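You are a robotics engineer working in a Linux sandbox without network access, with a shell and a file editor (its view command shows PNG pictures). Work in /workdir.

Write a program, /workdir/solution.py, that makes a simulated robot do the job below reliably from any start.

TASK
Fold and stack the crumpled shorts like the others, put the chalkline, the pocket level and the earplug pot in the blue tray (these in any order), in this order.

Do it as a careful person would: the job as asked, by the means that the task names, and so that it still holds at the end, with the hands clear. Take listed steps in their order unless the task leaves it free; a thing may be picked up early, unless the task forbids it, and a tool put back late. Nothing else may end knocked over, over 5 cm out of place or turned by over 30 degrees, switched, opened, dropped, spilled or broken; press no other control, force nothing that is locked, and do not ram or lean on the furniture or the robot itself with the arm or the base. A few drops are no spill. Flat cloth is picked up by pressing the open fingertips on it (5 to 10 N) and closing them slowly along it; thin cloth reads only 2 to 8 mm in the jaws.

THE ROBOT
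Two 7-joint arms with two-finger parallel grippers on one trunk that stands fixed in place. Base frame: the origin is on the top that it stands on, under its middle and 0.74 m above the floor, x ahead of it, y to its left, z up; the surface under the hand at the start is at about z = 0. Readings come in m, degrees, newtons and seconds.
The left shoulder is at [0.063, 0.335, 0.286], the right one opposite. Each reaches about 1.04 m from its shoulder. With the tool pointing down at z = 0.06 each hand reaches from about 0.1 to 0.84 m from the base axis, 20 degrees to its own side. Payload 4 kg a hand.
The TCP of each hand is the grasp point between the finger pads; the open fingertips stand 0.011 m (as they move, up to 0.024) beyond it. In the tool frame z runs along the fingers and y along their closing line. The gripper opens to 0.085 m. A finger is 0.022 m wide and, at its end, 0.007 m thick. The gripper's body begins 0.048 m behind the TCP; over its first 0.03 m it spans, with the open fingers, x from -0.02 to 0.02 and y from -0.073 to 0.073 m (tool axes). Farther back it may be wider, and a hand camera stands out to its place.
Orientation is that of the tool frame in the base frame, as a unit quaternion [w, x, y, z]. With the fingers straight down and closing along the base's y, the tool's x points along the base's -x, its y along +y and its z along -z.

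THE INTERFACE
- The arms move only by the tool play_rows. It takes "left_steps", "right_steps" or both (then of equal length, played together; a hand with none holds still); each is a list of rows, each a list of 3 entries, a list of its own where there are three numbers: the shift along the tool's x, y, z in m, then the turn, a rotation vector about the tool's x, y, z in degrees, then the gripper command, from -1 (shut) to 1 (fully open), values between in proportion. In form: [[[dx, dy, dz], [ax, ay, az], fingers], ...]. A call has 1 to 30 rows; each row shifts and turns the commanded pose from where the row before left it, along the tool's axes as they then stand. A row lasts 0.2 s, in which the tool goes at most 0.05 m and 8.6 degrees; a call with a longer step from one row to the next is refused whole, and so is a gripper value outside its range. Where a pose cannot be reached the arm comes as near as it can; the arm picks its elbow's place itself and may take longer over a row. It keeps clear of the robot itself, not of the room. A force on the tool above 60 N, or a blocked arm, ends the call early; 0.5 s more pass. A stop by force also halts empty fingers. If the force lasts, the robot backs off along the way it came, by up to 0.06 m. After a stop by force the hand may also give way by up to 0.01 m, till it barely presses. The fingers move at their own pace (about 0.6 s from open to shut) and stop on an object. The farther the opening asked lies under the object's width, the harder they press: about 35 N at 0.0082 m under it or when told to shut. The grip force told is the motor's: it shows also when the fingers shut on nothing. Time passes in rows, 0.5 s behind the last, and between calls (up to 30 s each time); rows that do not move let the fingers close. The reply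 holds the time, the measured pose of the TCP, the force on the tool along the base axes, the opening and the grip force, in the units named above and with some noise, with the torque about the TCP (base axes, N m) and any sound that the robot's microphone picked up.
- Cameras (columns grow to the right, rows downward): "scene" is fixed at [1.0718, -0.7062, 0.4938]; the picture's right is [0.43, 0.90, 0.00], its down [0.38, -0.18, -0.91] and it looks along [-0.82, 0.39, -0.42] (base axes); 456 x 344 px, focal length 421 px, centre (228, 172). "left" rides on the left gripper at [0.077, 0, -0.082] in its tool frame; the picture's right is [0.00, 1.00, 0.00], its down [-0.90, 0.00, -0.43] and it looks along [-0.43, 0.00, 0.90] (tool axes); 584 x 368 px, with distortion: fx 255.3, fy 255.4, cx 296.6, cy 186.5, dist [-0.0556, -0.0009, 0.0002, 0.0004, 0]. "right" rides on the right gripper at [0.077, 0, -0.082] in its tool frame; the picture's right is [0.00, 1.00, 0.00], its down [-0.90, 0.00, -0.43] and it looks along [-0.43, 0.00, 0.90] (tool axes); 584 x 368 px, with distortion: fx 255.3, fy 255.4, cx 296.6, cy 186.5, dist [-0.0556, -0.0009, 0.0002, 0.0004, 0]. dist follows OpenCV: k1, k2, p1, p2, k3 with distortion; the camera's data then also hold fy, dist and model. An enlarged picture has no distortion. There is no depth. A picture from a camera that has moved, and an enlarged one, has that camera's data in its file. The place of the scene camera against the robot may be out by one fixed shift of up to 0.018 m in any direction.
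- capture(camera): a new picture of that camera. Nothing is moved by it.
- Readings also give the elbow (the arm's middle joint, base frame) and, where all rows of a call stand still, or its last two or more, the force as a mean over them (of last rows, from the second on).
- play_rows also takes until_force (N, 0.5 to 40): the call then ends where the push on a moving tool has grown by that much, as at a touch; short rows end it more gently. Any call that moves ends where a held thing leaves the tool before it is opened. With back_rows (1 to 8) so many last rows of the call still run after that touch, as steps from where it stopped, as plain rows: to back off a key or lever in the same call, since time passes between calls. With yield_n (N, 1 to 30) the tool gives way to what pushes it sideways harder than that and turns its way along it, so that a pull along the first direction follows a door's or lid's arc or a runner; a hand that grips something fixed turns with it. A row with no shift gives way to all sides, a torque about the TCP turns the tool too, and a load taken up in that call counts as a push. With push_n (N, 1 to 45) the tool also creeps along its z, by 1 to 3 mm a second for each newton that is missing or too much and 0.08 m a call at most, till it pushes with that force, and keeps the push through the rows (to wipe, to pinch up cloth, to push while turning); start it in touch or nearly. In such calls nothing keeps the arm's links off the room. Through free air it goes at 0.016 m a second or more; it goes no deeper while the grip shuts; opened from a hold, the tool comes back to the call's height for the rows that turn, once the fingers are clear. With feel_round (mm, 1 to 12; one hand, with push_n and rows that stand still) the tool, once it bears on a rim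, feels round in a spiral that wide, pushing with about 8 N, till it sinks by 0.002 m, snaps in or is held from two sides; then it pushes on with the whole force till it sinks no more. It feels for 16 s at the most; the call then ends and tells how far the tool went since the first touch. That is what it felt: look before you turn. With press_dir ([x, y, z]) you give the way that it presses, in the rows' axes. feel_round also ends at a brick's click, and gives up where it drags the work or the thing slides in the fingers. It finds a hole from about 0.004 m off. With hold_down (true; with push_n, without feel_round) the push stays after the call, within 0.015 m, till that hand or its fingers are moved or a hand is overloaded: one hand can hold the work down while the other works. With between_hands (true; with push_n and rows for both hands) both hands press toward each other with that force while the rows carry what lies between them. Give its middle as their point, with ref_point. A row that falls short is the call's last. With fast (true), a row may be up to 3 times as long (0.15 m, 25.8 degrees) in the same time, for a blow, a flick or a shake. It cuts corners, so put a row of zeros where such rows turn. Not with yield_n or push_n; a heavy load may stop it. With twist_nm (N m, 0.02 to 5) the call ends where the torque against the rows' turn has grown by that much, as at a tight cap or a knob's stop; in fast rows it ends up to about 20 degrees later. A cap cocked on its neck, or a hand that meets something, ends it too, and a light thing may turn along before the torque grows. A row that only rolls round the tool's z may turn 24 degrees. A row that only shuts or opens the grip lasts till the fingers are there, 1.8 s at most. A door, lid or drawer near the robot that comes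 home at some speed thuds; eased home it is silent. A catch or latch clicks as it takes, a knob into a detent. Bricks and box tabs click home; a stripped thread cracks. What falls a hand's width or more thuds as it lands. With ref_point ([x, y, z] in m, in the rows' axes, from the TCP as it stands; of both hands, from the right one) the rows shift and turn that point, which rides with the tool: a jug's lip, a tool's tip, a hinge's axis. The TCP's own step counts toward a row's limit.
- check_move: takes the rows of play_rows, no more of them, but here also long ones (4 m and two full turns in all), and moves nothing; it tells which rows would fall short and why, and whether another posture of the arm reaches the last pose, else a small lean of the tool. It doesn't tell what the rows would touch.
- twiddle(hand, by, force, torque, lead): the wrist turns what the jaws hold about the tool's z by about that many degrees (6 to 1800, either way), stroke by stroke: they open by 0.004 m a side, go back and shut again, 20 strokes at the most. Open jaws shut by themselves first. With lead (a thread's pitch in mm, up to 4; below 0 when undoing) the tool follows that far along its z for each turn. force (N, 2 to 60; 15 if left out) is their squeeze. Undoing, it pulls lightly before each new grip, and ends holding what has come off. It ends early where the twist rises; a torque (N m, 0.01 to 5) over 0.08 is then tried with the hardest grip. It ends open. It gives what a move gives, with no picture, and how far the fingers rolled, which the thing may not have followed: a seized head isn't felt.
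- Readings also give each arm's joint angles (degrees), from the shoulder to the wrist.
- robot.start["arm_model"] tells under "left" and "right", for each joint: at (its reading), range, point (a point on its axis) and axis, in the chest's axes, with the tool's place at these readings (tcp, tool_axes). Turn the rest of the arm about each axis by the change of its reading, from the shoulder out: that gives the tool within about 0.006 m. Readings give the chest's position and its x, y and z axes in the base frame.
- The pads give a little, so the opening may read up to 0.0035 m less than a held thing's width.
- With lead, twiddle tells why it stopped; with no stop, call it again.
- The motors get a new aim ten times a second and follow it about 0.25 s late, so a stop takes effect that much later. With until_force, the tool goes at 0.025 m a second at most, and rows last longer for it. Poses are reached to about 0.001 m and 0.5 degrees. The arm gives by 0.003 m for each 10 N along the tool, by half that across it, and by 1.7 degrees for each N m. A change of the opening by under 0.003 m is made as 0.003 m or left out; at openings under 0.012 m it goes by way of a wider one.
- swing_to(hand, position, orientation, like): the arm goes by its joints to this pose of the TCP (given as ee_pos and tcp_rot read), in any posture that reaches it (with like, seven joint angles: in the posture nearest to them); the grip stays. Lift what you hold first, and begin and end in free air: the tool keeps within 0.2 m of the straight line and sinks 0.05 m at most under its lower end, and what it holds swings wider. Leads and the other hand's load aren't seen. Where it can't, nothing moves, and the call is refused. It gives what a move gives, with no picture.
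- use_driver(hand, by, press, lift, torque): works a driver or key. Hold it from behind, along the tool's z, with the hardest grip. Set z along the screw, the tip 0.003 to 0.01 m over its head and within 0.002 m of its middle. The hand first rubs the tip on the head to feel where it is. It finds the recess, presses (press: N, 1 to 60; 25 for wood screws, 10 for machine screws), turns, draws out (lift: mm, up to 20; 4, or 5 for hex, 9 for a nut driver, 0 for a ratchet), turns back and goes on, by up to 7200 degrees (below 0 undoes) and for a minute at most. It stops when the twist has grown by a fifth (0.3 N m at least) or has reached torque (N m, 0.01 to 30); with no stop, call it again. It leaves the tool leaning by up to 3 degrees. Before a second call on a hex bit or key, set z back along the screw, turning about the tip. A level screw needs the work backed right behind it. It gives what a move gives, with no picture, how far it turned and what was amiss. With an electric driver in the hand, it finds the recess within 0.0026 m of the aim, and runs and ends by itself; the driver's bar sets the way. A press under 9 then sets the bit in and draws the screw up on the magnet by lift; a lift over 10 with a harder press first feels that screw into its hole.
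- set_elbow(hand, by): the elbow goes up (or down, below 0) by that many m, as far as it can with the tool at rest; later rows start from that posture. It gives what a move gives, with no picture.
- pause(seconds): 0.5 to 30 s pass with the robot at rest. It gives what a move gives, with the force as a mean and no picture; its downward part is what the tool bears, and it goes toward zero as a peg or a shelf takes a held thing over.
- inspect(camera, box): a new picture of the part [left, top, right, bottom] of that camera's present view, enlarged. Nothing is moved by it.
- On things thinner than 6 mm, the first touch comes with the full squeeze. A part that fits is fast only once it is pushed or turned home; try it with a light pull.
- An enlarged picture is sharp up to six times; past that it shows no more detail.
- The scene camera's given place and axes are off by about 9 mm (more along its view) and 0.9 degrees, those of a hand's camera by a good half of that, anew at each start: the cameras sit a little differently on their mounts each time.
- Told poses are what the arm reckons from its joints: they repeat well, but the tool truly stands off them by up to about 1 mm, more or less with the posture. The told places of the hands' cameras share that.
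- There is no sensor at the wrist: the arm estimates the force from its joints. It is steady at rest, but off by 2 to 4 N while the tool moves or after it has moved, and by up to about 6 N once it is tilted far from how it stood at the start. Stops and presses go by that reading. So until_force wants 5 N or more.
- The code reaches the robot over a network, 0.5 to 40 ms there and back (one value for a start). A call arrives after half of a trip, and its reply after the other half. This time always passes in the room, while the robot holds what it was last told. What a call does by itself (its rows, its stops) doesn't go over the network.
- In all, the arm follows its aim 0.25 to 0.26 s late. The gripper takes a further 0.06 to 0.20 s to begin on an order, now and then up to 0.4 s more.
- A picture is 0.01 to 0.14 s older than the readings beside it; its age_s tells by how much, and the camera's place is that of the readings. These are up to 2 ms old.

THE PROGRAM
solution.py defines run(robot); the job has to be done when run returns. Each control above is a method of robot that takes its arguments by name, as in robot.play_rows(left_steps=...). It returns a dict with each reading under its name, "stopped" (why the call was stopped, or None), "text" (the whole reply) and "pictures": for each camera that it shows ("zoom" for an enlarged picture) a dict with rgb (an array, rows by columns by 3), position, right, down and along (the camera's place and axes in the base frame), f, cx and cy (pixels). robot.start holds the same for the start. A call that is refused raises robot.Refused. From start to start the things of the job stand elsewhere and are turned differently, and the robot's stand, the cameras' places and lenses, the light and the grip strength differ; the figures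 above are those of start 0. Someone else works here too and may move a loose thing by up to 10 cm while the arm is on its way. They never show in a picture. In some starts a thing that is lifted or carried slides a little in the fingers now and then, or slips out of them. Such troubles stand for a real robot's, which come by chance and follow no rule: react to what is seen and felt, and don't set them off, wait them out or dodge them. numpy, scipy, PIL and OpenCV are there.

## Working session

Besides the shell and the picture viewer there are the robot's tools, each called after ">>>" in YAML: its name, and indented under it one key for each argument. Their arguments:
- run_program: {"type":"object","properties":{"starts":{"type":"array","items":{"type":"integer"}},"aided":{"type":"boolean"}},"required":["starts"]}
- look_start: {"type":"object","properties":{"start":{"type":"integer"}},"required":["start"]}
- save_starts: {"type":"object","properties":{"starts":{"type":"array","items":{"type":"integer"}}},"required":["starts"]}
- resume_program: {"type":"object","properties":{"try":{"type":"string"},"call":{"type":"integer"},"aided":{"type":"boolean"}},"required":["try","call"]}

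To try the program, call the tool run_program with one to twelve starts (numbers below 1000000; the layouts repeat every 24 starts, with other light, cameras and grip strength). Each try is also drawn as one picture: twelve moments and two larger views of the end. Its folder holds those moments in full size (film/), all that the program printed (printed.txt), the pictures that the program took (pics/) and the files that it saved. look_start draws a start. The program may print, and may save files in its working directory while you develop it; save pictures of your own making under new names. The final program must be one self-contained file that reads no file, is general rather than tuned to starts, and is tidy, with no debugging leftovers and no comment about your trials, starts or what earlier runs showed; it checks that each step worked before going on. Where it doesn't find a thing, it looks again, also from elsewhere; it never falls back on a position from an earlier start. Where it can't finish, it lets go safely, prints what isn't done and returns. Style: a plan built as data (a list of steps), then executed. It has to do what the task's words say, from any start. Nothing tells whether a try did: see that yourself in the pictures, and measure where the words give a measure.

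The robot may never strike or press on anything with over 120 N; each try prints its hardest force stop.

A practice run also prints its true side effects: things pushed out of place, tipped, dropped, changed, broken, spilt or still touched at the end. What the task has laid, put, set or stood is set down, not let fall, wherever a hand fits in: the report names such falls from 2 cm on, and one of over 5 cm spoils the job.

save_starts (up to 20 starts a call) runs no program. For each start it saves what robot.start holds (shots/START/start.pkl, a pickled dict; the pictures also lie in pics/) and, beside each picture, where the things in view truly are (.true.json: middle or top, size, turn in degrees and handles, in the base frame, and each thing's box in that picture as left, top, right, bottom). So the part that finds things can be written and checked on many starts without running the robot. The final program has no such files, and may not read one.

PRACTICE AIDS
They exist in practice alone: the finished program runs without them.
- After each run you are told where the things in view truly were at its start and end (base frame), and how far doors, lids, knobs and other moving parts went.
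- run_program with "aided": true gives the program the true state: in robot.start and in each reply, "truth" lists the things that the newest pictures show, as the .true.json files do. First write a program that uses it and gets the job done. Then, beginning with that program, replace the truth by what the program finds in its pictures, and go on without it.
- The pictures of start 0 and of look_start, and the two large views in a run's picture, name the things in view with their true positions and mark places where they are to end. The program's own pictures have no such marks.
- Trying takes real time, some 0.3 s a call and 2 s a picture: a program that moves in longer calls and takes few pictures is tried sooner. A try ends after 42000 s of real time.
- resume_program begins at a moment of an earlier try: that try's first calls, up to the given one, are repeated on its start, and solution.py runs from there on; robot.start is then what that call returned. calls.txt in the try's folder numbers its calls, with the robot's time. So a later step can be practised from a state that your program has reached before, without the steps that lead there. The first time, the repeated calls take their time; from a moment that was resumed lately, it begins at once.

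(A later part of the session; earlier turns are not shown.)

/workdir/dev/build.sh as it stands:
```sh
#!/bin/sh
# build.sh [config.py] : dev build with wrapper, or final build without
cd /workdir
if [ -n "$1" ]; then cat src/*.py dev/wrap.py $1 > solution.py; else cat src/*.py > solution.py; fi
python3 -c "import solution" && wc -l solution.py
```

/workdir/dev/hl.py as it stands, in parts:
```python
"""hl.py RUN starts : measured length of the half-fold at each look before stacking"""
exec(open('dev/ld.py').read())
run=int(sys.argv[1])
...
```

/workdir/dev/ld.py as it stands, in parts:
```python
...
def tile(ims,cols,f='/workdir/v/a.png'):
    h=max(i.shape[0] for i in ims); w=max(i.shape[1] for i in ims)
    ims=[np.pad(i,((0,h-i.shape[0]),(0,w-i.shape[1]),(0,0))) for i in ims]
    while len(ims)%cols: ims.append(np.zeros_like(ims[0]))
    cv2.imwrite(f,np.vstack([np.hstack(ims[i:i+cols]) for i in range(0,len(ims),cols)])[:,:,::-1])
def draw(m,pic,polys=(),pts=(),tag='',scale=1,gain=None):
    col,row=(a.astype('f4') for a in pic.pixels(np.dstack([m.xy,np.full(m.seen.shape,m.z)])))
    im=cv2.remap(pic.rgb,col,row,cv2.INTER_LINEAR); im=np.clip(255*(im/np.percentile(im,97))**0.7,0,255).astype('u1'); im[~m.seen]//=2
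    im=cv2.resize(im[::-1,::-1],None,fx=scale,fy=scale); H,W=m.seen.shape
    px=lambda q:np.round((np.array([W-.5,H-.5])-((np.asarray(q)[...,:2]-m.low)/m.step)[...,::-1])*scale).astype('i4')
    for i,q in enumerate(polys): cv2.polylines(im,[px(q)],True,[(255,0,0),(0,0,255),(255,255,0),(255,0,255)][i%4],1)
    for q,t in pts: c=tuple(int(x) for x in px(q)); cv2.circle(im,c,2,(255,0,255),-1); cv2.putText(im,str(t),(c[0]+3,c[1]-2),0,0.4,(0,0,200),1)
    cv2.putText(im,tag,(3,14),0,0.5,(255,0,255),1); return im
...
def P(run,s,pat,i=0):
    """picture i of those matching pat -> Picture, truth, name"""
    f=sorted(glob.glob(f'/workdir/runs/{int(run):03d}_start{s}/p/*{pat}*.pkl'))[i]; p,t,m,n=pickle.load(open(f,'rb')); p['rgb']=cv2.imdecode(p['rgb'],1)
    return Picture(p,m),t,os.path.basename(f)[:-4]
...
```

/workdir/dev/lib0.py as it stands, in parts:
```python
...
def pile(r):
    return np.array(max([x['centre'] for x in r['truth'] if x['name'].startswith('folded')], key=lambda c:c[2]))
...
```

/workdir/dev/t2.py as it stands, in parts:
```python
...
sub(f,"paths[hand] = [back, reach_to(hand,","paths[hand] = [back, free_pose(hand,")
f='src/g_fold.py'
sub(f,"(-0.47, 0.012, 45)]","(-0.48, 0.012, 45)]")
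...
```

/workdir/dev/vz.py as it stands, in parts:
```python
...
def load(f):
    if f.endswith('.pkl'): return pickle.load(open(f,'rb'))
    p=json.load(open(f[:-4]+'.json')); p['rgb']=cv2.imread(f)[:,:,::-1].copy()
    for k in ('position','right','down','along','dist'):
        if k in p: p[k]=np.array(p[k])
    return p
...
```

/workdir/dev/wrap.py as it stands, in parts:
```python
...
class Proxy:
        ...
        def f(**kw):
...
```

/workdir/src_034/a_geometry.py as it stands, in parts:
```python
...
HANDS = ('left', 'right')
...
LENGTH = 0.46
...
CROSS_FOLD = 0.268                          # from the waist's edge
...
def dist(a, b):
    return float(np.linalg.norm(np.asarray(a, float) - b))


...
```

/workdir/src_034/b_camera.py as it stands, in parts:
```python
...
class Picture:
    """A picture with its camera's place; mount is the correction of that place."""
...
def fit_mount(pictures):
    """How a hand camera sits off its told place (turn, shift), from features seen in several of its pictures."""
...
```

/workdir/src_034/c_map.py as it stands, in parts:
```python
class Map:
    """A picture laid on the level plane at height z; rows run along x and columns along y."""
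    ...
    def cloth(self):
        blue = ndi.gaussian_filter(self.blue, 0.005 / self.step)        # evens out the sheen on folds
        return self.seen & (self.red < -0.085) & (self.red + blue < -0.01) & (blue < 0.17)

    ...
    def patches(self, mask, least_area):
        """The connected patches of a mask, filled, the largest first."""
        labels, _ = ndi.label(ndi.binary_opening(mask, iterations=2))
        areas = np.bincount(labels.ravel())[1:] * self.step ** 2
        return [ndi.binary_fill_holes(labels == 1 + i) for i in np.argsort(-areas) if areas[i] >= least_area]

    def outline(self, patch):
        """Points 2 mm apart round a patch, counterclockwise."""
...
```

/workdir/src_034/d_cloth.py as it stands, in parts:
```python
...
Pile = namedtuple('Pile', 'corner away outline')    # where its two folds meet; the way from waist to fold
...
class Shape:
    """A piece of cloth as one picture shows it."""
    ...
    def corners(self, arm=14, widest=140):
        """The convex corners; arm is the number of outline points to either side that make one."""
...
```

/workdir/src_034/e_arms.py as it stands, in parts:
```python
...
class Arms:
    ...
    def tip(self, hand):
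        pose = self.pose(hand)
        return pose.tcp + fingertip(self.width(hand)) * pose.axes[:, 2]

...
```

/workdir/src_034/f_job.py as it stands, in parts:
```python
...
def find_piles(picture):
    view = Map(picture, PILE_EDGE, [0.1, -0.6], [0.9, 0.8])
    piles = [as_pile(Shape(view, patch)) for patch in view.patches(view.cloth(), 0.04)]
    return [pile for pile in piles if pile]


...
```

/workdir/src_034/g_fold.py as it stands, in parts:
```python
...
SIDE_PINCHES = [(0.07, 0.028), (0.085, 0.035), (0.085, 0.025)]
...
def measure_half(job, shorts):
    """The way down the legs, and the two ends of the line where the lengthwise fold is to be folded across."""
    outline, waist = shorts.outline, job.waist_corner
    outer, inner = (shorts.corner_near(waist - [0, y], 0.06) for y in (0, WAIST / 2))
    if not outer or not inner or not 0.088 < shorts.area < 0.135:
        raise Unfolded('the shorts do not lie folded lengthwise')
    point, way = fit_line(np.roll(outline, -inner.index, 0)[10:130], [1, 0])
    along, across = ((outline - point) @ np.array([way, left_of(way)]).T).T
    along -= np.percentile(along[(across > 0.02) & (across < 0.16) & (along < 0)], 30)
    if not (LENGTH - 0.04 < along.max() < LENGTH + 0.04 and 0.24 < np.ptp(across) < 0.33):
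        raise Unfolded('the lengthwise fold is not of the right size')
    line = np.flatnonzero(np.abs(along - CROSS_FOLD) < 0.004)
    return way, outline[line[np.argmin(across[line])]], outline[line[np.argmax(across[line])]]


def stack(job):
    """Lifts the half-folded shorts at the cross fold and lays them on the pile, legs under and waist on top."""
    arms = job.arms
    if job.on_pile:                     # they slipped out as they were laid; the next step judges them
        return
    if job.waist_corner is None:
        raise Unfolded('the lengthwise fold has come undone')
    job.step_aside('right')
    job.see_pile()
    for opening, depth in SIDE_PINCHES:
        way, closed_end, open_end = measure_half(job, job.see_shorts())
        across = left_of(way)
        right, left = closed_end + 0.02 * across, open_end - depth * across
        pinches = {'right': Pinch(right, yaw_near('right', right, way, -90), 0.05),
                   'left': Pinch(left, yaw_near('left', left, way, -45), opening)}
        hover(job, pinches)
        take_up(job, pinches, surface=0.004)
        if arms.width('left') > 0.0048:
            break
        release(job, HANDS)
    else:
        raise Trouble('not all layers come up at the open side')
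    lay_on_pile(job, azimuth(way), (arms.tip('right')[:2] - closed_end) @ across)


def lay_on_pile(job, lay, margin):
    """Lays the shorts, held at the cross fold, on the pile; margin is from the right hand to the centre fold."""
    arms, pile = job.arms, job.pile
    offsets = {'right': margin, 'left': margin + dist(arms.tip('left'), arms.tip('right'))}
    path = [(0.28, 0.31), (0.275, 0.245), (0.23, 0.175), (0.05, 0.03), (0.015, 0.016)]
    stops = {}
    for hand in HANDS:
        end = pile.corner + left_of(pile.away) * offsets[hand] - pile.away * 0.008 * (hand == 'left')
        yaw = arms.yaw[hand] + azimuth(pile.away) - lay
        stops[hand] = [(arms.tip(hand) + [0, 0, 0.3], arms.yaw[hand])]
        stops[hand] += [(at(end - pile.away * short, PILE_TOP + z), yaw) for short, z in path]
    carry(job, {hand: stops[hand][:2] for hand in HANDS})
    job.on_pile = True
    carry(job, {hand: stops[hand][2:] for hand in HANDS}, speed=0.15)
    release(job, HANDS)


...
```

```bash
cd /workdir && python3 - <<'E'
p='src/g_fold.py'; s=open(p).read()
old="""    line = np.flatnonzero(np.abs(along - CROSS_FOLD) < 0.004)
"""
new="""    gathered = max(LENGTH - along.max(), 0)         # a pinch that was let go leaves a ridge along the line
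    line = np.flatnonzero(np.abs(along - CROSS_FOLD + gathered) < 0.004)
"""
assert s.count(old)==1
open(p,'w').write(s.replace(old,new))
E
cat dev/c5.py; cat dev/var.json | head -c 1200; echo; cat dev/wrap.py | head -70
```

```text
def configure():
    import json
    g = globals(); S = pickle.load(open(f'/workdir/dev/s{START}.pkl', 'rb'))
    RUN = int(re.findall(r'(\d+)_start', os.getcwd())[-1])
    V = json.load(open('/workdir/dev/var.json')); V = V.get(str(RUN)) or V['*']
    def setup(job):
        arms = job.arms
        arms.mount = S['mount']; job.pile = Pile(*S['pile']); job.edge = S['edge']; job.lane = job.pile.corner[1] - 0.337
        for h in HANDS: arms.yaw[h] = azimuth(arms.pose(h).axes[:, 0])
        job.on_pile = V.get('on_pile', False); job.waist_corner = S['waist']; job.shorts_at = S['waist'] + [0.23, -0.05]
        job.hangs = 1; job.held_last = np.array([job.edge - 0.24, job.pile.corner[1] - 0.09])
    g['PLAN'] = [Step('setup', setup)] + FOLDING[V.get('first', 0):V.get('last', 7)]; g['FRESH_STARTS'] = V.get('fresh', 0)
    if 'hangs' in V: del HANGS[V['hangs']:]
{"32":{"on_pile":true},"*":{"last":2,"hangs":1}}



# ======== development wrapper
import os, re, pickle, time, traceback
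np.set_printoptions(precision=3, suppress=True, linewidth=250)
START = int(re.findall(r'start(\d+)', os.getcwd())[-1]) if 'start' in os.getcwd() else 0
DEV = dict(t=0.0, step='', n=0, job=None, pics=[], truth=None)
def log(*a):
    with open('log.txt', 'a') as f: print('%5.1f' % DEV['t'], *a, file=f)
class Proxy:
    def __init__(s, r): s.r = r; s.start = {k: v for k, v in r.start.items() if k != 'truth'}; s.Refused = r.Refused
    def __getattr__(s, name):
        def f(**kw):
            try: q = getattr(s.r, name)(**kw)
            except s.Refused as e: log('REFUSED', name, str(e)[:120], np.round(kw.get('position', []), 2)); raise
            DEV['n'] += 1; DEV['t'] = q.get('time', DEV['t'])
            if q.get('stopped') and 'until_force' not in kw: log('STOP', name, q['stopped'][:90])
            for k in q:
                if 'out of reach' in k: log(k[:10], str(q[k])[:90], q['left_joint angles' if k[0] == 'l' else 'right_joint angles'])
                elif 'sound' in k or 'hear' in k: log(k, q[k])
            if name in ('capture', 'inspect'):
                cam = kw['camera']; p = dict(q['pictures'][cam if name == 'capture' else 'zoom']); p['rgb'] = cv2.imencode('.png', p['rgb'])[1]
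                os.makedirs('p', exist_ok=True); i = len(DEV['pics']); DEV['pics'].append(0)
                who = [x.name for x in traceback.extract_stack() if x.name in WHO]
                tag = '%03d_%s_%s' % (i, cam, '-'.join(who[-2:]))
                pickle.dump((p, q.get('truth'), DEV['job'].arms.mount.get(cam, np.zeros(6)), DEV['n']), open(f'p/{tag}.pkl', 'wb'))
                x = [x for x in q.get('truth') or [] if 'own_corners' in x]
                if x and who and who[-1] in ('see_shorts', 'check_stack', 'carry'): log(tag, '#%d' % DEV['n'], x[0]['own_corners'], x[0]['neck'], x[0]['top_z'])
                if x and who and 'check_stack' in who: log('rect', x[0]['corners'])
            return {k: v for k, v in q.items() if k != 'truth'}
        return f
WHO = {'side_views', 'see_seams', 'open_waist', 'squarest_corner', 'survey', 'see_pile', 'see_shorts', 'see_corner', 'corner_to_hang_by', 'free_waistband', 'spread', 'join_waist_corners', 'join_hems', 'stack', 'check_stack', 'see_tray', 'see_item', 'pick', 'carry', 'hang_out', 'lay_on_pile', 'lay_corner', 'take_off_pile', 'check_tray', 'trail_down'}
def _wrap(name, after):
    g = globals(); f = g[name]
    def w(*a, **k):
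        try: r = f(*a, **k)
        except Trouble as e: log(name, 'raised', e); raise
        after(r, *a, **k); return r
    w.__code__ = w.__code__.replace(co_name=name); g[name] = w
def _hands(job, hands): return [(h[0], job.arms.tip(h).round(3).tolist(), round(job.arms.yaw[h]), job.arms.width(h), job.arms.readings[h + '_grip_force']) for h in hands]
_wrap('take_up', lambda r, job, p, **k: log('took', _hands(job, p), [(q.opening, round(q.yaw)) for q in p.values()]))
_wrap('draw_taut', lambda r, job, m: log('span %.3f' % r))
def _carried(r, job, stops, *a, **k):
    log('carried', _hands(job, stops), [job.arms.readings[h + '_joint angles'][:3] for h in stops])
    if len(stops) == 2: job.arms.call('capture', camera='scene')
_wrap('carry', _carried)
_wrap('hem_corners', lambda r, *a: log('hems', [(c.tip, round(azimuth(c.inward))) for c in r]))
_wrap('measure_half', lambda r, job, s: log('half', round(azimuth(r[0]), 1), r[1], r[2], 'area %.3f' % s.area))
_wrap('pick', lambda r, job, kind, item, plan: log('picked', kind.name, item.centre, plan[:3], plan.goal, round(plan.place_yaw), _hands(job, [plan.hand])))
_wrap('lower_at', lambda r, job, kind, plan, *a: log('lowered', r, _hands(job, [plan.hand])))
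_wrap('stroke_out', lambda r, job, o, i: log('stroked, hem was %.3f' % dist(o.tip, i.tip)))
_wrap('measure_stack', lambda r, job: log('faults %.3f %.3f' % r))
_wrap('see_waist', lambda r, job: log('waist', r[2] and [(c.tip, round(azimuth(c.inward))) for c in r[2]], 'strict' * bool(r[2] and r[0].free_band(r[1]))))
def side_views(job, c, hands=HANDS):
    for h in hands:
        sg = 1 if h == 'left' else -1
        try: job.arms.look(h, np.array(c) + [0, sg * 0.36], 0.17, yaws=(sg * 90,), tilts=(70, 60))
        except Trouble as e: log('no side view', e)
        job.step_aside(h)
def _step(s):
    def act(job, *a):
        DEV['job'] = job; log('==', s.name, '#%d' % DEV['n'])
        try: s.action(job, *a)
        except (Trouble, job.arms.robot.Refused) as e: log('!!', type(e).__name__, e); raise
        if s.action is check_stack and SIDE_VIEWS: side_views(job, job.pile.outline.mean(0))
        if s.action is join_hems and SIDE_VIEWS: side_views(job, job.waist_corner + [0.25, 0.02], ['left'])
        if s.action is survey: log('pile', job.pile.corner, 'edge %.3f lane %.3f' % (job.edge, job.lane), 'shorts', job.shorts_at, {k.name: i.centre for k, i in job.items.items()})
    return s._replace(action=act)
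_run = run
SIDE_VIEWS = False
```

```bash
cd /workdir && python3 - <<'E'
exec(open('dev/ld.py').read())
def L(f,m=np.zeros(6)):
    d=json.load(open(f[:-3]+'json')); d['rgb']=np.ascontiguousarray(cv2.imread(f)[:,:,::-1]); return Picture(d,m)
fs=sorted(glob.glob('runs/034_start80/pics/*.png'))[3:]
mount={h:fit_mount([L(f) for f in fs if h in f][:5]) for h in HANDS}
p=L([f for f in fs if '105_left' in f][0],mount['left']); pile=min(find_piles(p),key=lambda q:dist(q.outline.mean(0),[.54,.1]))
p=L([f for f in fs if '122_right' in f][0],mount['right'])
view=Map(p,0.006,[0.1,-0.6],[0.9,-0.065]); sh=Shape(view,view.patches(view.cloth(),0.02)[0])
waist=max(sh.corners(),key=lambda k:-2*k.tip[0]+k.tip[1]).tip
print(pile.corner,waist)
pickle.dump(dict(mount=mount,pile=tuple(pile),edge=0.725,waist=waist-[0.015,0]),open('dev/s80.pkl','wb'))
job=type('J',(),dict(waist_corner=waist-[0.015,0]))
print(measure_half(job,sh))
json.dump({'*':{'first':5,'last':7}},open('dev/var.json','w'))
E
cat >> dev/c5.py <<'E'
    if V.get('first') == 5: del SIDE_PINCHES[0]
E
dev/build.sh dev/c5.py; tail -22 dev/wrap.py
```

```text
[ 0.673 -0.052] [ 0.272 -0.193]
(array([1.   , 0.026]), array([ 0.519, -0.371]), array([ 0.512, -0.11 ]))
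1442 solution.py
        except Trouble as e: log('no side view', e)
        job.step_aside(h)
def _step(s):
    def act(job, *a):
        DEV['job'] = job; log('==', s.name, '#%d' % DEV['n'])
        try: s.action(job, *a)
        except (Trouble, job.arms.robot.Refused) as e: log('!!', type(e).__name__, e); raise
        if s.action is check_stack and SIDE_VIEWS: side_views(job, job.pile.outline.mean(0))
        if s.action is join_hems and SIDE_VIEWS: side_views(job, job.waist_corner + [0.25, 0.02], ['left'])
        if s.action is survey: log('pile', job.pile.corner, 'edge %.3f lane %.3f' % (job.edge, job.lane), 'shorts', job.shorts_at, {k.name: i.centre for k, i in job.items.items()})
    return s._replace(action=act)
_run = run
SIDE_VIEWS = False
def run(robot):
    global PLAN, FOLDING
    configure()
    new = {s.name: _step(s) for s in PLAN}
    PLAN = [new[s.name] for s in PLAN]; FOLDING = [new[s.name] for s in FOLDING if s.name in new]
    t0 = time.time()
    try: _run(Proxy(robot))
    except Exception: log(traceback.format_exc())
    log('end, real %d s' % (time.time() - t0))
```

>>> resume_program:
  try: "034_start80"
  call: 93
  aided: false

```text
start 80: the program ran to its end; ended at 297 s after 22 calls; force stops 0; side effects: none; picture: runs/036_start80/film.png
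truly, at the start (base frame, m): green work shorts middle [0.561, -0.752, 0.033], its own corners (two of the hem, then the upper outer ends) [[0.61, -0.773, 0.001], [0.633, -0.657, 0.001], [0.531, -0.618, 0.003], [0.469, -0.757, 0.003]], the middle of its top edge [0.563, -0.672, 0.001], 18% lying open; chalkline middle [0.184, -0.01, 0.023], turned -29.0 degrees; blue tray top [0.224, 0.144, 0.013], turned 10.0 degrees; pocket level middle [0.289, -0.098, 0.019], turned 137.0 degrees; earplug pot middle [0.32, -0.011, 0.029], turned 10.0 degrees; folded green shorts middle [0.54, 0.101, 0.024], turned 90.0 degrees; folded green shorts middle [0.559, 0.115, 0.008], turned 88.0 degrees; pocket job board middle [0.239, 0.061, 0.005], turned 10.0 degrees
truly, at the end (base frame, m): green work shorts middle [0.57, 0.072, 0.042], its own corners (two of the hem, then the upper outer ends) [[0.482, 0.222, 0.038], [0.511, 0.205, 0.033], [0.436, 0.123, 0.058], [0.43, 0.139, 0.051]], the middle of its top edge [0.429, -0.038, 0.042], 29% lying open; chalkline middle [0.184, -0.01, 0.023], turned -29.0 degrees; blue tray top [0.224, 0.144, 0.013], turned 10.0 degrees; pocket level middle [0.289, -0.098, 0.019], turned 137.0 degrees; earplug pot middle [0.32, -0.011, 0.029], turned 10.0 degrees; folded green shorts middle [0.54, 0.101, 0.024], turned 90.0 degrees; folded green shorts middle [0.559, 0.115, 0.008], turned 88.0 degrees; pocket job board middle [0.239, 0.061, 0.005], turned 10.0 degrees; blue tray middle [0.224, 0.144, 0.029], turned 10.0 degrees
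```

```bash
cd /workdir && dev/build.sh && cat runs/036_start80/log.txt | cut -c1-230 && python3 - <<'E'
exec(open('dev/ld.py').read())
S=pickle.load(open('dev/s80.pkl','rb')); pile=Pile(*S['pile'])
print([os.path.basename(f) for f in sorted(glob.glob('runs/036_start80/p/*'))])
def L(f,m=np.zeros(6)):
    d=json.load(open(f[:-3]+'json')); d['rgb']=np.ascontiguousarray(cv2.imread(f)[:,:,::-1]); return Picture(d,m)
a=L('runs/034_start80/pics/138_left.png',S['mount']['left']); b=P(36,80,'check_stack',0)[0]
tile([draw(Map(p,0.05,[0.36,-0.1],[0.73,0.3],0.0007),p,[pile.outline],[],t,1) for p,t in ((a,'before fix'),(b,'after fix'))],2)
E
```

```text
1349 solution.py
  0.0 == setup #0
  0.0 == fold the shorts across, onto the pile #0
252.7 half 1.9 [ 0.521 -0.371] [ 0.512 -0.109] area 0.109
268.9 took [('r', [0.521, -0.351, 0.007], -88, 0.0068, 34.5), ('l', [0.515, -0.147, 0.004], -88, 0.0077, 23.6)] [(0.05, -88), (0.085, -88)]
272.9 carried [('l', [0.386, 0.173, 0.338], -90, 0.0068, 21.8), ('r', [0.395, -0.031, 0.339], -90, 0.0065, 33.1)] [[32.8, 7.1, 8.4], [28.2, 20.1, -19.8]]
276.3 carried [('l', [0.65, 0.173, 0.049], -90, 0.0068, 22.1), ('r', [0.657, -0.034, 0.049], -90, 0.0068, 33.3)] [[19.4, 53.6, 9.6], [21.4, 62.7, -13.9]]
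282.2 == see that they lie like the others #18
297.2 faults 0.018 0.167
297.2 end, real 310 s
['000_left_stack-see_pile.pkl', '001_right_stack-see_shorts.pkl', '002_scene_lay_on_pile-carry.pkl', '003_scene_lay_on_pile-carry.pkl', '004_left_check_stack.pkl', '005_left_check_stack.pkl']
```

View /workdir/v/a.png

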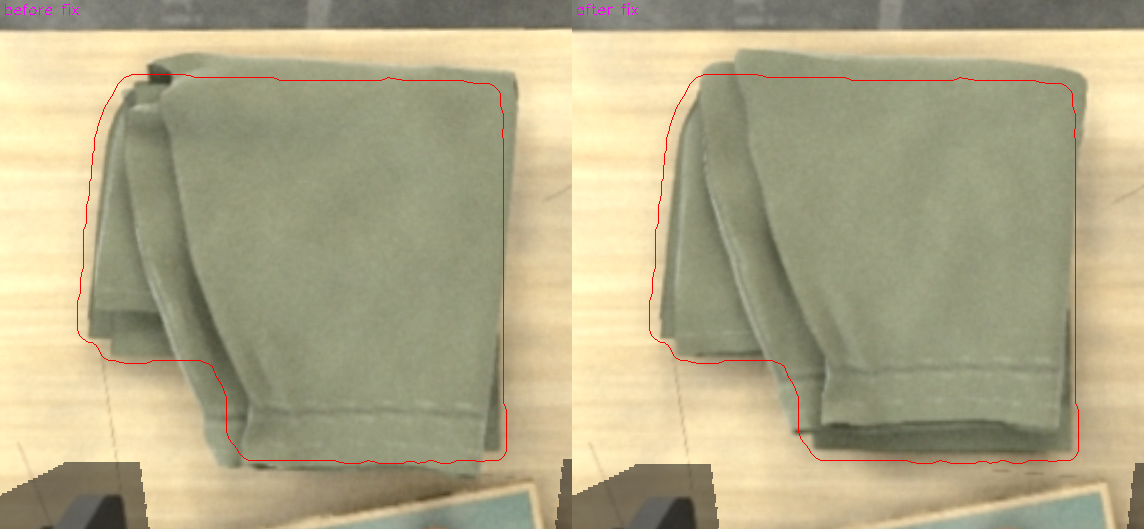

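```bash
cd /workdir && python3 - <<'E'
p='src/g_fold.py'; s=open(p).read()
def sub(a,b):
    global s
    assert s.count(a)==1,a
    s=s.replace(a,b)
sub('''    """The way down the legs, and the two ends of the line where the lengthwise fold is to be folded across."""
''','''    """The way down the legs, and the two ends of the line where the lengthwise fold is to be folded across.

    With them comes the length of cloth that a pinch which was let go has left gathered in a ridge along that line.
    """
''')
sub("    gathered = max(LENGTH - along.max(), 0)         # a pinch that was let go leaves a ridge along the line\n","    gathered = max(LENGTH - along.max(), 0)\n")
sub("    return way, outline[line[np.argmin(across[line])]], outline[line[np.argmax(across[line])]]\n",
    "    return way, outline[line[np.argmin(across[line])]], outline[line[np.argmax(across[line])]], gathered\n")
sub("        way, closed_end, open_end = measure_half(","        way, closed_end, open_end, gathered = measure_half(")
sub("(arms.tip('right')[:2] - closed_end) @ across)","(arms.tip('right')[:2] - closed_end) @ across, gathered)")
sub("def lay_on_pile(job, lay, margin):","def lay_on_pile(job, lay, margin, gathered):")
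sub('''    path = [(0.28, 0.31)''','''    loops = {'right': gathered / 2, 'left': gathered / 2 + 0.008}       # how far the fold unrolls beyond the fingers
    path = [(0.28, 0.31)''')
sub(" - pile.away * 0.008 * (hand == 'left')"," - pile.away * loops[hand]")
open(p,'w').write(s)
E
dev/build.sh && awk 'length>120' solution.py; dev/build.sh dev/c5.py
```

```text
1353 solution.py
1446 solution.py
```

>>> resume_program:
  try: "034_start80"
  call: 93
  aided: false

```text
start 80: the program ran to its end; ended at 296 s after 22 calls; force stops 0; side effects: none; picture: runs/037_start80/film.png
truly, at the start (base frame, m): green work shorts middle [0.561, -0.752, 0.033], its own corners (two of the hem, then the upper outer ends) [[0.61, -0.773, 0.001], [0.633, -0.657, 0.001], [0.531, -0.618, 0.003], [0.469, -0.757, 0.003]], the middle of its top edge [0.563, -0.672, 0.001], 18% lying open; chalkline middle [0.184, -0.01, 0.023], turned -29.0 degrees; blue tray top [0.224, 0.144, 0.013], turned 10.0 degrees; pocket level middle [0.289, -0.098, 0.019], turned 137.0 degrees; earplug pot middle [0.32, -0.011, 0.029], turned 10.0 degrees; folded green shorts middle [0.54, 0.101, 0.024], turned 90.0 degrees; folded green shorts middle [0.559, 0.115, 0.008], turned 88.0 degrees; pocket job board middle [0.239, 0.061, 0.005], turned 10.0 degrees
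truly, at the end (base frame, m): green work shorts middle [0.558, 0.072, 0.042], its own corners (two of the hem, then the upper outer ends) [[0.468, 0.225, 0.038], [0.492, 0.202, 0.033], [0.424, 0.124, 0.054], [0.421, 0.131, 0.04]], the middle of its top edge [0.419, -0.038, 0.043], 29% lying open; chalkline middle [0.184, -0.01, 0.023], turned -29.0 degrees; blue tray top [0.224, 0.144, 0.013], turned 10.0 degrees; pocket level middle [0.289, -0.098, 0.019], turned 137.0 degrees; earplug pot middle [0.32, -0.011, 0.029], turned 10.0 degrees; folded green shorts middle [0.54, 0.101, 0.024], turned 90.0 degrees; folded green shorts middle [0.559, 0.115, 0.008], turned 88.0 degrees; pocket job board middle [0.239, 0.061, 0.005], turned 10.0 degrees; blue tray middle [0.224, 0.144, 0.029], turned 10.0 degrees
```

```bash
cd /workdir && dev/build.sh && cat runs/037_start80/log.txt | cut -c1-200 && python3 - <<'E'
exec(open('dev/ld.py').read())
S=pickle.load(open('dev/s80.pkl','rb')); pile=Pile(*S['pile'])
tile([draw(Map(p,0.05,[0.36,-0.1],[0.73,0.3],0.0008),p,[pile.outline],[],t,1) for p,t in ((P(36,80,'check_stack',0)[0],'036'),(P(37,80,'check_stack',0)[0],'037'))],2)
E
```

```text
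1353 solution.py
  0.0 == setup #0
  0.0 == fold the shorts across, onto the pile #0
252.7 half 1.5 [ 0.519 -0.371] [ 0.512 -0.11 ] area 0.108
268.1 took [('r', [0.52, -0.351, 0.006], -89, 0.0071, 30.0), ('l', [0.515, -0.148, 0.005], -89, 0.008, 25.3)] [(0.05, -89), (0.085, -89)]
272.8 carried [('l', [0.373, 0.17, 0.339], -90, 0.0068, 22.2), ('r', [0.381, -0.03, 0.339], -90, 0.0065, 27.1)] [[38.1, 5.6, 12.2], [29.5, 18.8, -19.6]]
276.1 carried [('l', [0.637, 0.172, 0.048], -90, 0.0071, 22.7), ('r', [0.646, -0.032, 0.049], -90, 0.0065, 27.1)] [[21.7, 52.3, 13.6], [21.7, 61.2, -14.0]]
281.1 == see that they lie like the others #18
296.3 faults 0.008 0.151
296.3 end, real 345 s
```

View /workdir/v/a.png

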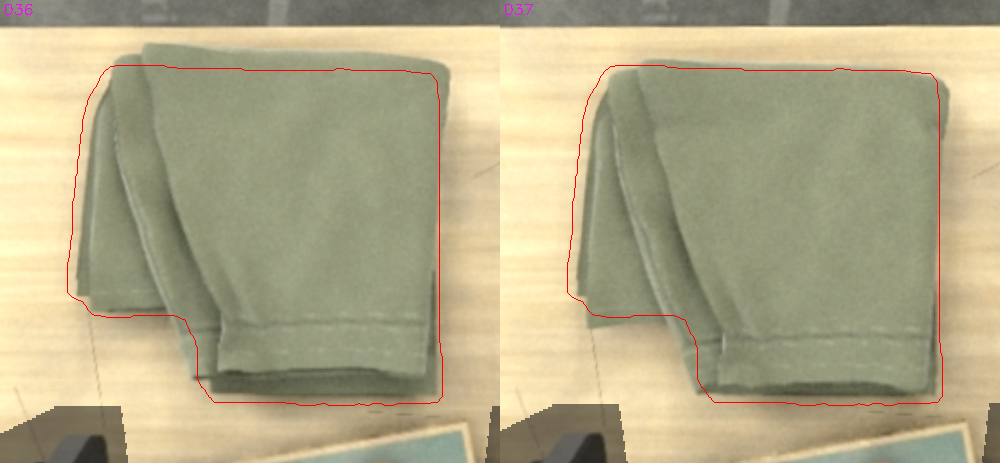

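```bash
cd /workdir && dev/build.sh && rm -rf src_038 && cp -r src src_038 && cp solution.py final_038.py && awk 'length>120' solution.py; grep -nE "open\(|pickle|import os|truth" solution.py
```

```text
1353 solution.py
```

>>> run_program:
  starts: [84,85,86,87,88,89,90,91,92,93,94,95]
  aided: false

```text
start 84: the program ran to its end; ended at 409 s after 178 calls; force stops 0; side effects: none; picture: runs/038_start84/film.png
truly, at the start (base frame, m): green work shorts middle [0.519, -0.532, 0.033], its own corners (two of the hem, then the upper outer ends) [[0.569, -0.547, 0.001], [0.577, -0.429, 0.001], [0.471, -0.403, 0.003], [0.428, -0.548, 0.003]], the middle of its top edge [0.511, -0.453, 0.001], 18% lying open; chalkline middle [0.163, 0.228, 0.023], turned -96.0 degrees; blue tray top [0.245, 0.376, 0.013], turned 1.0 degrees; pocket level middle [0.237, 0.145, 0.019], turned 103.0 degrees; earplug pot middle [0.317, 0.207, 0.029], turned 1.0 degrees; folded green shorts middle [0.531, 0.21, 0.024], turned 91.0 degrees; folded green shorts middle [0.55, 0.225, 0.008], turned 89.0 degrees; pocket job board middle [0.247, 0.291, 0.005], turned 1.0 degrees
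truly, at the end (base frame, m): green work shorts middle [0.544, 0.189, 0.043], its own corners (two of the hem, then the upper outer ends) [[0.475, 0.348, 0.048], [0.491, 0.341, 0.034], [0.404, 0.231, 0.066], [0.391, 0.234, 0.044]], the middle of its top edge [0.396, 0.067, 0.048], 29% lying open; chalkline middle [0.286, 0.354, 0.027], turned -87.0 degrees; blue tray top [0.245, 0.376, 0.013], turned 1.0 degrees; pocket level middle [0.193, 0.353, 0.023], turned 91.0 degrees; earplug pot middle [0.232, 0.413, 0.033], turned 4.0 degrees; blue tray middle [0.245, 0.376, 0.029], turned 1.0 degrees; pocket job board middle [0.247, 0.291, 0.005], turned 1.0 degrees

start 85: the program ran to its end; ended at 402 s after 176 calls; force stops 0; side effects: none; picture: runs/038_start85/film.png
truly, at the start (base frame, m): green work shorts middle [0.559, -0.54, 0.033], its own corners (two of the hem, then the upper outer ends) [[0.612, -0.546, 0.001], [0.599, -0.428, 0.001], [0.49, -0.422, 0.003], [0.473, -0.572, 0.003]], the middle of its top edge [0.538, -0.464, 0.001], 18% lying open; chalkline middle [0.305, 0.106, 0.023], turned 63.0 degrees; blue tray top [0.28, 0.345, 0.013], turned 0.0 degrees; pocket level middle [0.162, 0.129, 0.018], turned -153.0 degrees; earplug pot middle [0.331, 0.233, 0.029], turned 4.0 degrees; pocket job board middle [0.28, 0.26, 0.005], turned 0.0 degrees; folded green shorts middle [0.544, 0.294, 0.024], turned 91.0 degrees; blue tray middle [0.28, 0.345, 0.029], turned 0.0 degrees; folded green shorts middle [0.563, 0.308, 0.008], turned 89.0 degrees
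truly, at the end (base frame, m): green work shorts middle [0.558, 0.264, 0.043], its own corners (two of the hem, then the upper outer ends) [[0.48, 0.429, 0.04], [0.503, 0.398, 0.034], [0.414, 0.304, 0.052], [0.407, 0.298, 0.041]], the middle of its top edge [0.422, 0.137, 0.052], 30% lying open; chalkline middle [0.237, 0.328, 0.027], turned 90.0 degrees; blue tray top [0.28, 0.345, 0.013], turned 0.0 degrees; pocket level middle [0.316, 0.319, 0.023], turned -180.0 degrees; earplug pot middle [0.305, 0.367, 0.033], turned 4.0 degrees; blue tray middle [0.28, 0.345, 0.029], turned 0.0 degrees; folded green shorts middle [0.544, 0.294, 0.024], turned 91.0 degrees; folded green shorts middle [0.563, 0.308, 0.008], turned 89.0 degrees; pocket job board middle [0.28, 0.26, 0.005], turned 0.0 degrees

start 86: the program ran to its end; ended at 401 s after 176 calls; force stops 0; side effects: none; picture: runs/038_start86/film.png
truly, at the start (base frame, m): green work shorts middle [0.558, -0.558, 0.033], its own corners (two of the hem, then the upper outer ends) [[0.603, -0.586, 0.001], [0.643, -0.475, 0.001], [0.548, -0.421, 0.003], [0.466, -0.549, 0.003]], the middle of its top edge [0.572, -0.48, 0.001], 18% lying open; chalkline middle [0.165, 0.125, 0.023], turned -58.0 degrees; blue tray top [0.27, 0.369, 0.013], turned 2.0 degrees; pocket level middle [0.308, 0.116, 0.019], turned -100.0 degrees; earplug pot middle [0.12, 0.201, 0.02], turned 96.0 degrees; folded green shorts middle [0.544, 0.294, 0.024], turned 91.0 degrees; folded green shorts middle [0.563, 0.308, 0.008], turned 89.0 degrees; pocket job board middle [0.272, 0.284, 0.005], turned 2.0 degrees; blue tray middle [0.27, 0.369, 0.029], turned 2.0 degrees
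truly, at the end (base frame, m): green work shorts middle [0.559, 0.265, 0.044], its own corners (two of the hem, then the upper outer ends) [[0.485, 0.425, 0.046], [0.5, 0.402, 0.033], [0.414, 0.306, 0.053], [0.417, 0.299, 0.036]], the middle of its top edge [0.41, 0.14, 0.045], 30% lying open; chalkline middle [0.313, 0.351, 0.027], turned -91.0 degrees; blue tray top [0.27, 0.369, 0.013], turned 2.0 degrees; pocket level middle [0.237, 0.399, 0.023], turned -178.0 degrees; earplug pot middle [0.233, 0.331, 0.033], turned -177.0 degrees; blue tray middle [0.27, 0.369, 0.029], turned 2.0 degrees; folded green shorts middle [0.544, 0.294, 0.024], turned 91.0 degrees; folded green shorts middle [0.563, 0.308, 0.008], turned 89.0 degrees; pocket job board middle [0.272, 0.284, 0.005], turned 2.0 degrees

start 87: the program ran to its end; ended at 387 s after 178 calls; force stops 0; side effects: none; picture: runs/038_start87/film.png
truly, at the start (base frame, m): green work shorts middle [0.489, -0.586, 0.033], its own corners (two of the hem, then the upper outer ends) [[0.542, -0.591, 0.001], [0.528, -0.474, 0.001], [0.419, -0.469, 0.003], [0.403, -0.619, 0.003]], the middle of its top edge [0.467, -0.51, 0.001], 18% lying open; chalkline middle [0.215, 0.211, 0.023], turned 10.0 degrees; blue tray top [0.249, 0.348, 0.013], turned 4.0 degrees; pocket level middle [0.262, 0.099, 0.019], turned -115.0 degrees; earplug pot middle [0.329, 0.184, 0.029], turned 4.0 degrees; folded green shorts middle [0.544, 0.294, 0.024], turned 91.0 degrees; folded green shorts middle [0.563, 0.308, 0.008], turned 89.0 degrees; pocket job board middle [0.255, 0.264, 0.005], turned 4.0 degrees; blue tray middle [0.249, 0.348, 0.029], turned 4.0 degrees
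truly, at the end (base frame, m): green work shorts middle [0.559, 0.262, 0.042], its own corners (two of the hem, then the upper outer ends) [[0.476, 0.428, 0.043], [0.492, 0.414, 0.033], [0.417, 0.285, 0.061], [0.406, 0.286, 0.043]], the middle of its top edge [0.433, 0.125, 0.049], 30% lying open; chalkline middle [0.21, 0.327, 0.027], turned 94.0 degrees; blue tray top [0.249, 0.348, 0.013], turned 4.0 degrees; pocket level middle [0.283, 0.379, 0.023], turned -176.0 degrees; earplug pot middle [0.287, 0.313, 0.033], turned 8.0 degrees; blue tray middle [0.249, 0.348, 0.029], turned 4.0 degrees; folded green shorts middle [0.544, 0.294, 0.024], turned 91.0 degrees; folded green shorts middle [0.563, 0.308, 0.008], turned 89.0 degrees; pocket job board middle [0.255, 0.264, 0.005], turned 4.0 degrees

start 88: the program ran to its end; ended at 407 s after 178 calls; force stops 0; side effects: none; picture: runs/038_start88/film.png
truly, at the start (base frame, m): green work shorts middle [0.495, -0.501, 0.033], its own corners (two of the hem, then the upper outer ends) [[0.546, -0.513, 0.001], [0.548, -0.395, 0.001], [0.441, -0.375, 0.003], [0.405, -0.522, 0.003]], the middle of its top edge [0.483, -0.422, 0.001], 18% lying open; chalkline middle [0.225, 0.225, 0.023], turned 10.0 degrees; blue tray top [0.26, 0.363, 0.013], turned 4.0 degrees; pocket level middle [0.211, 0.135, 0.019], turned -116.0 degrees; earplug pot middle [0.315, 0.071, 0.02], turned -177.0 degrees; folded green shorts middle [0.544, 0.294, 0.024], turned 91.0 degrees; folded green shorts middle [0.563, 0.308, 0.008], turned 89.0 degrees; pocket job board middle [0.266, 0.278, 0.005], turned 4.0 degrees; blue tray middle [0.26, 0.363, 0.029], turned 4.0 degrees
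truly, at the end (base frame, m): green work shorts middle [0.564, 0.265, 0.042], its own corners (two of the hem, then the upper outer ends) [[0.48, 0.435, 0.034], [0.502, 0.42, 0.033], [0.426, 0.291, 0.056], [0.421, 0.298, 0.046]], the middle of its top edge [0.432, 0.139, 0.039], 30% lying open; chalkline middle [0.225, 0.335, 0.027], turned 4.0 degrees; blue tray top [0.26, 0.363, 0.013], turned 4.0 degrees; pocket level middle [0.313, 0.352, 0.023], turned -86.0 degrees; earplug pot middle [0.247, 0.399, 0.034], turned -171.0 degrees; blue tray middle [0.26, 0.363, 0.029], turned 4.0 degrees; folded green shorts middle [0.544, 0.294, 0.024], turned 91.0 degrees; folded green shorts middle [0.563, 0.308, 0.008], turned 89.0 degrees; pocket job board middle [0.266, 0.278, 0.005], turned 4.0 degrees

start 89: the program ran to its end; ended at 407 s after 176 calls; force stops 0; side effects: none; picture: runs/038_start89/film.png
truly, at the start (base frame, m): green work shorts middle [0.553, -0.565, 0.033], its own corners (two of the hem, then the upper outer ends) [[0.605, -0.572, 0.001], [0.596, -0.454, 0.001], [0.487, -0.445, 0.003], [0.466, -0.595, 0.003]], the middle of its top edge [0.533, -0.488, 0.001], 18% lying open; chalkline middle [0.246, 0.201, 0.023], turned 4.0 degrees; blue tray top [0.272, 0.324, 0.013], turned -2.0 degrees; pocket level middle [0.261, 0.087, 0.019], turned 172.0 degrees; earplug pot middle [0.334, 0.152, 0.029], turned -2.0 degrees; folded green shorts middle [0.544, 0.294, 0.024], turned 91.0 degrees; folded green shorts middle [0.563, 0.308, 0.008], turned 89.0 degrees; pocket job board middle [0.269, 0.239, 0.005], turned -2.0 degrees; blue tray middle [0.272, 0.324, 0.029], turned -2.0 degrees
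truly, at the end (base frame, m): green work shorts middle [0.561, 0.26, 0.042], its own corners (two of the hem, then the upper outer ends) [[0.482, 0.422, 0.057], [0.494, 0.405, 0.033], [0.418, 0.303, 0.046], [0.415, 0.3, 0.038]], the middle of its top edge [0.427, 0.137, 0.05], 30% lying open; chalkline middle [0.314, 0.304, 0.027], turned 89.0 degrees; blue tray top [0.272, 0.324, 0.013], turned -2.0 degrees; pocket level middle [0.237, 0.294, 0.023], turned 177.0 degrees; earplug pot middle [0.246, 0.352, 0.033], turned -4.0 degrees; blue tray middle [0.272, 0.324, 0.029], turned -2.0 degrees; folded green shorts middle [0.544, 0.294, 0.024], turned 91.0 degrees; folded green shorts middle [0.563, 0.308, 0.008], turned 89.0 degrees

start 90: the program ran to its end; ended at 413 s after 174 calls; force stops 0; side effects: none; picture: runs/038_start90/film.png
truly, at the start (base frame, m): green work shorts middle [0.516, -0.754, 0.033], its own corners (two of the hem, then the upper outer ends) [[0.563, -0.777, 0.001], [0.593, -0.663, 0.001], [0.493, -0.618, 0.003], [0.424, -0.753, 0.003]], the middle of its top edge [0.523, -0.674, 0.001], 18% lying open; chalkline middle [0.212, -0.005, 0.023], turned 2.0 degrees; blue tray top [0.265, 0.127, 0.013], turned -4.0 degrees; pocket level middle [0.192, -0.108, 0.019], turned 70.0 degrees; earplug pot middle [0.321, -0.047, 0.029], turned -4.0 degrees; folded green shorts middle [0.544, 0.094, 0.024], turned 91.0 degrees; folded green shorts middle [0.563, 0.108, 0.008], turned 89.0 degrees; pocket job board middle [0.259, 0.042, 0.005], turned -4.0 degrees; blue tray middle [0.265, 0.127, 0.029], turned -4.0 degrees
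truly, at the end (base frame, m): green work shorts middle [0.561, 0.069, 0.042], its own corners (two of the hem, then the upper outer ends) [[0.485, 0.226, 0.053], [0.487, 0.204, 0.033], [0.427, 0.127, 0.057], [0.416, 0.137, 0.048]], the middle of its top edge [0.413, -0.035, 0.046], 29% lying open; chalkline middle [0.225, 0.151, 0.027], turned 87.0 degrees; blue tray top [0.265, 0.127, 0.013], turned -4.0 degrees; pocket level middle [0.298, 0.093, 0.023], turned -4.0 degrees; earplug pot middle [0.306, 0.151, 0.033], turned -8.0 degrees

start 91: the program ran to its end; ended at 711 s after 311 calls; force stops 0; side effects: none; picture: runs/038_start91/film.png
truly, at the start (base frame, m): green work shorts middle [0.508, -0.572, 0.033], its own corners (two of the hem, then the upper outer ends) [[0.558, -0.588, 0.001], [0.57, -0.47, 0.001], [0.465, -0.442, 0.003], [0.417, -0.585, 0.003]], the middle of its top edge [0.503, -0.493, 0.001], 18% lying open; chalkline middle [0.228, 0.105, 0.023], turned 8.0 degrees; blue tray top [0.268, 0.241, 0.013], turned 2.0 degrees; pocket level middle [0.153, 0.019, 0.017], turned 136.0 degrees; earplug pot middle [0.295, 0.016, 0.029], turned 2.0 degrees; folded green shorts middle [0.544, 0.194, 0.024], turned 91.0 degrees; folded green shorts middle [0.563, 0.208, 0.008], turned 89.0 degrees; pocket job board middle [0.271, 0.156, 0.005], turned 2.0 degrees
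truly, at the end (base frame, m): green work shorts middle [0.563, 0.18, 0.043], its own corners (two of the hem, then the upper outer ends) [[0.478, 0.327, 0.037], [0.472, 0.349, 0.055], [0.4, 0.2, 0.052], [0.443, 0.191, 0.047]], the middle of its top edge [0.452, 0.028, 0.036], 31% lying open; chalkline middle [0.311, 0.222, 0.027], turned 92.0 degrees; blue tray top [0.268, 0.241, 0.013], turned 2.0 degrees; pocket level middle [0.234, 0.272, 0.023], turned -179.0 degrees; earplug pot middle [0.237, 0.205, 0.033], turned 4.0 degrees; blue tray middle [0.268, 0.241, 0.029], turned 2.0 degrees

start 92: the program ran to its end; ended at 394 s after 177 calls; force stops 0; side effects: none; picture: runs/038_start92/film.png
truly, at the start (base frame, m): green work shorts middle [0.521, -0.568, 0.033], its own corners (two of the hem, then the upper outer ends) [[0.573, -0.571, 0.001], [0.554, -0.454, 0.001], [0.445, -0.454, 0.003], [0.436, -0.605, 0.003]], the middle of its top edge [0.494, -0.493, 0.001], 18% lying open; chalkline middle [0.229, 0.21, 0.023], turned 9.0 degrees; blue tray top [0.266, 0.347, 0.013], turned 3.0 degrees; pocket level middle [0.214, 0.09, 0.019], turned -22.0 degrees; earplug pot middle [0.321, 0.109, 0.029], turned -145.0 degrees; pocket job board middle [0.271, 0.262, 0.005], turned 3.0 degrees; folded green shorts middle [0.544, 0.294, 0.024], turned 91.0 degrees; blue tray middle [0.266, 0.347, 0.029], turned 3.0 degrees; folded green shorts middle [0.563, 0.308, 0.008], turned 89.0 degrees
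truly, at the end (base frame, m): green work shorts middle [0.561, 0.264, 0.043], its own corners (two of the hem, then the upper outer ends) [[0.471, 0.433, 0.039], [0.501, 0.411, 0.033], [0.422, 0.289, 0.052], [0.408, 0.288, 0.043]], the middle of its top edge [0.439, 0.125, 0.043], 31% lying open; chalkline middle [0.227, 0.328, 0.027], turned 94.0 degrees; blue tray top [0.266, 0.347, 0.013], turned 3.0 degrees; pocket level middle [0.294, 0.38, 0.023], turned 3.0 degrees; earplug pot middle [0.308, 0.315, 0.033], turned -144.0 degrees; blue tray middle [0.266, 0.347, 0.029], turned 3.0 degrees; folded green shorts middle [0.544, 0.294, 0.024], turned 91.0 degrees; folded green shorts middle [0.563, 0.308, 0.008], turned 89.0 degrees; pocket job board middle [0.271, 0.262, 0.005], turned 3.0 degrees

start 93: the program ran to its end; ended at 428 s after 176 calls; force stops 0; side effects: none; picture: runs/038_start93/film.png
truly, at the start (base frame, m): green work shorts middle [0.397, -0.747, 0.033], its own corners (two of the hem, then the upper outer ends) [[0.449, -0.749, 0.001], [0.429, -0.632, 0.001], [0.32, -0.632, 0.003], [0.312, -0.784, 0.003]], the middle of its top edge [0.37, -0.671, 0.001], 18% lying open; chalkline middle [0.136, 0.01, 0.023], turned 6.0 degrees; blue tray top [0.18, 0.145, 0.013], turned 0.0 degrees; pocket level middle [0.211, -0.118, 0.018], turned -74.0 degrees; earplug pot middle [0.216, -0.015, 0.029], turned 172.0 degrees; folded green shorts middle [0.444, 0.093, 0.024], turned 91.0 degrees; folded green shorts middle [0.463, 0.108, 0.008], turned 89.0 degrees
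truly, at the end (base frame, m): green work shorts middle [0.462, 0.064, 0.042], its own corners (two of the hem, then the upper outer ends) [[0.375, 0.224, 0.048], [0.397, 0.217, 0.033], [0.323, 0.111, 0.055], [0.316, 0.089, 0.04]], the middle of its top edge [0.328, -0.057, 0.055], 30% lying open; chalkline middle [0.226, 0.123, 0.027], turned 90.0 degrees; blue tray top [0.18, 0.145, 0.013], turned 0.0 degrees; pocket level middle [0.148, 0.111, 0.023], turned 0.0 degrees; earplug pot middle [0.159, 0.172, 0.033], turned 172.0 degrees

start 94: the program ran to its end; ended at 437 s after 176 calls; force stops 0; side effects: none; picture: runs/038_start94/film.png
truly, at the start (base frame, m): green work shorts middle [0.504, -0.807, 0.033], its own corners (two of the hem, then the upper outer ends) [[0.556, -0.818, 0.001], [0.555, -0.699, 0.001], [0.447, -0.682, 0.003], [0.415, -0.831, 0.003]], the middle of its top edge [0.49, -0.729, 0.001], 18% lying open; chalkline middle [0.105, -0.056, 0.021], turned -158.0 degrees; blue tray top [0.23, 0.095, 0.013], turned 0.0 degrees; pocket level middle [0.136, -0.133, 0.019], turned -174.0 degrees; earplug pot middle [0.298, -0.075, 0.029], turned 0.0 degrees; folded green shorts middle [0.494, 0.044, 0.024], turned 91.0 degrees; folded green shorts middle [0.513, 0.058, 0.008], turned 89.0 degrees; blue tray middle [0.23, 0.095, 0.029], turned 0.0 degrees; pocket job board middle [0.23, 0.01, 0.005], turned 0.0 degrees
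truly, at the end (base frame, m): green work shorts middle [0.508, 0.012, 0.043], its own corners (two of the hem, then the upper outer ends) [[0.425, 0.177, 0.042], [0.435, 0.15, 0.033], [0.378, 0.063, 0.054], [0.367, 0.065, 0.049]], the middle of its top edge [0.368, -0.097, 0.056], 30% lying open; chalkline middle [0.185, 0.078, 0.027], turned -90.0 degrees; blue tray top [0.23, 0.095, 0.013], turned 0.0 degrees; pocket level middle [0.277, 0.106, 0.023], turned -90.0 degrees; earplug pot middle [0.235, 0.064, 0.033], turned 0.0 degrees

start 95: the program ran to its end; ended at 399 s after 176 calls; force stops 0; side effects: none; picture: runs/038_start95/film.png
truly, at the start (base frame, m): green work shorts middle [0.549, -0.577, 0.033], its own corners (two of the hem, then the upper outer ends) [[0.601, -0.579, 0.001], [0.581, -0.462, 0.001], [0.472, -0.464, 0.003], [0.465, -0.615, 0.003]], the middle of its top edge [0.522, -0.502, 0.001], 18% lying open; chalkline middle [0.259, 0.177, 0.023], turned 89.0 degrees; blue tray top [0.265, 0.337, 0.013], turned 2.0 degrees; pocket level middle [0.295, 0.085, 0.019], turned 156.0 degrees; earplug pot middle [0.34, 0.17, 0.029], turned 2.0 degrees; folded green shorts middle [0.544, 0.294, 0.024], turned 91.0 degrees; folded green shorts middle [0.563, 0.308, 0.008], turned 89.0 degrees; pocket job board middle [0.269, 0.252, 0.005], turned 2.0 degrees; blue tray middle [0.265, 0.337, 0.029], turned 2.0 degrees
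truly, at the end (base frame, m): green work shorts middle [0.561, 0.268, 0.042], its own corners (two of the hem, then the upper outer ends) [[0.49, 0.44, 0.035], [0.502, 0.409, 0.033], [0.419, 0.307, 0.047], [0.417, 0.303, 0.039]], the middle of its top edge [0.424, 0.143, 0.047], 30% lying open; chalkline middle [0.223, 0.32, 0.027], turned 93.0 degrees; blue tray top [0.265, 0.337, 0.013], turned 2.0 degrees; pocket level middle [0.299, 0.305, 0.023], turned -178.0 degrees; earplug pot middle [0.293, 0.364, 0.033], turned 6.0 degrees; blue tray middle [0.265, 0.337, 0.029], turned 2.0 degrees; folded green shorts middle [0.544, 0.294, 0.024], turned 91.0 degrees; folded green shorts middle [0.563, 0.308, 0.008], turned 89.0 degrees; pocket job board middle [0.269, 0.252, 0.005], turned 2.0 degrees
```

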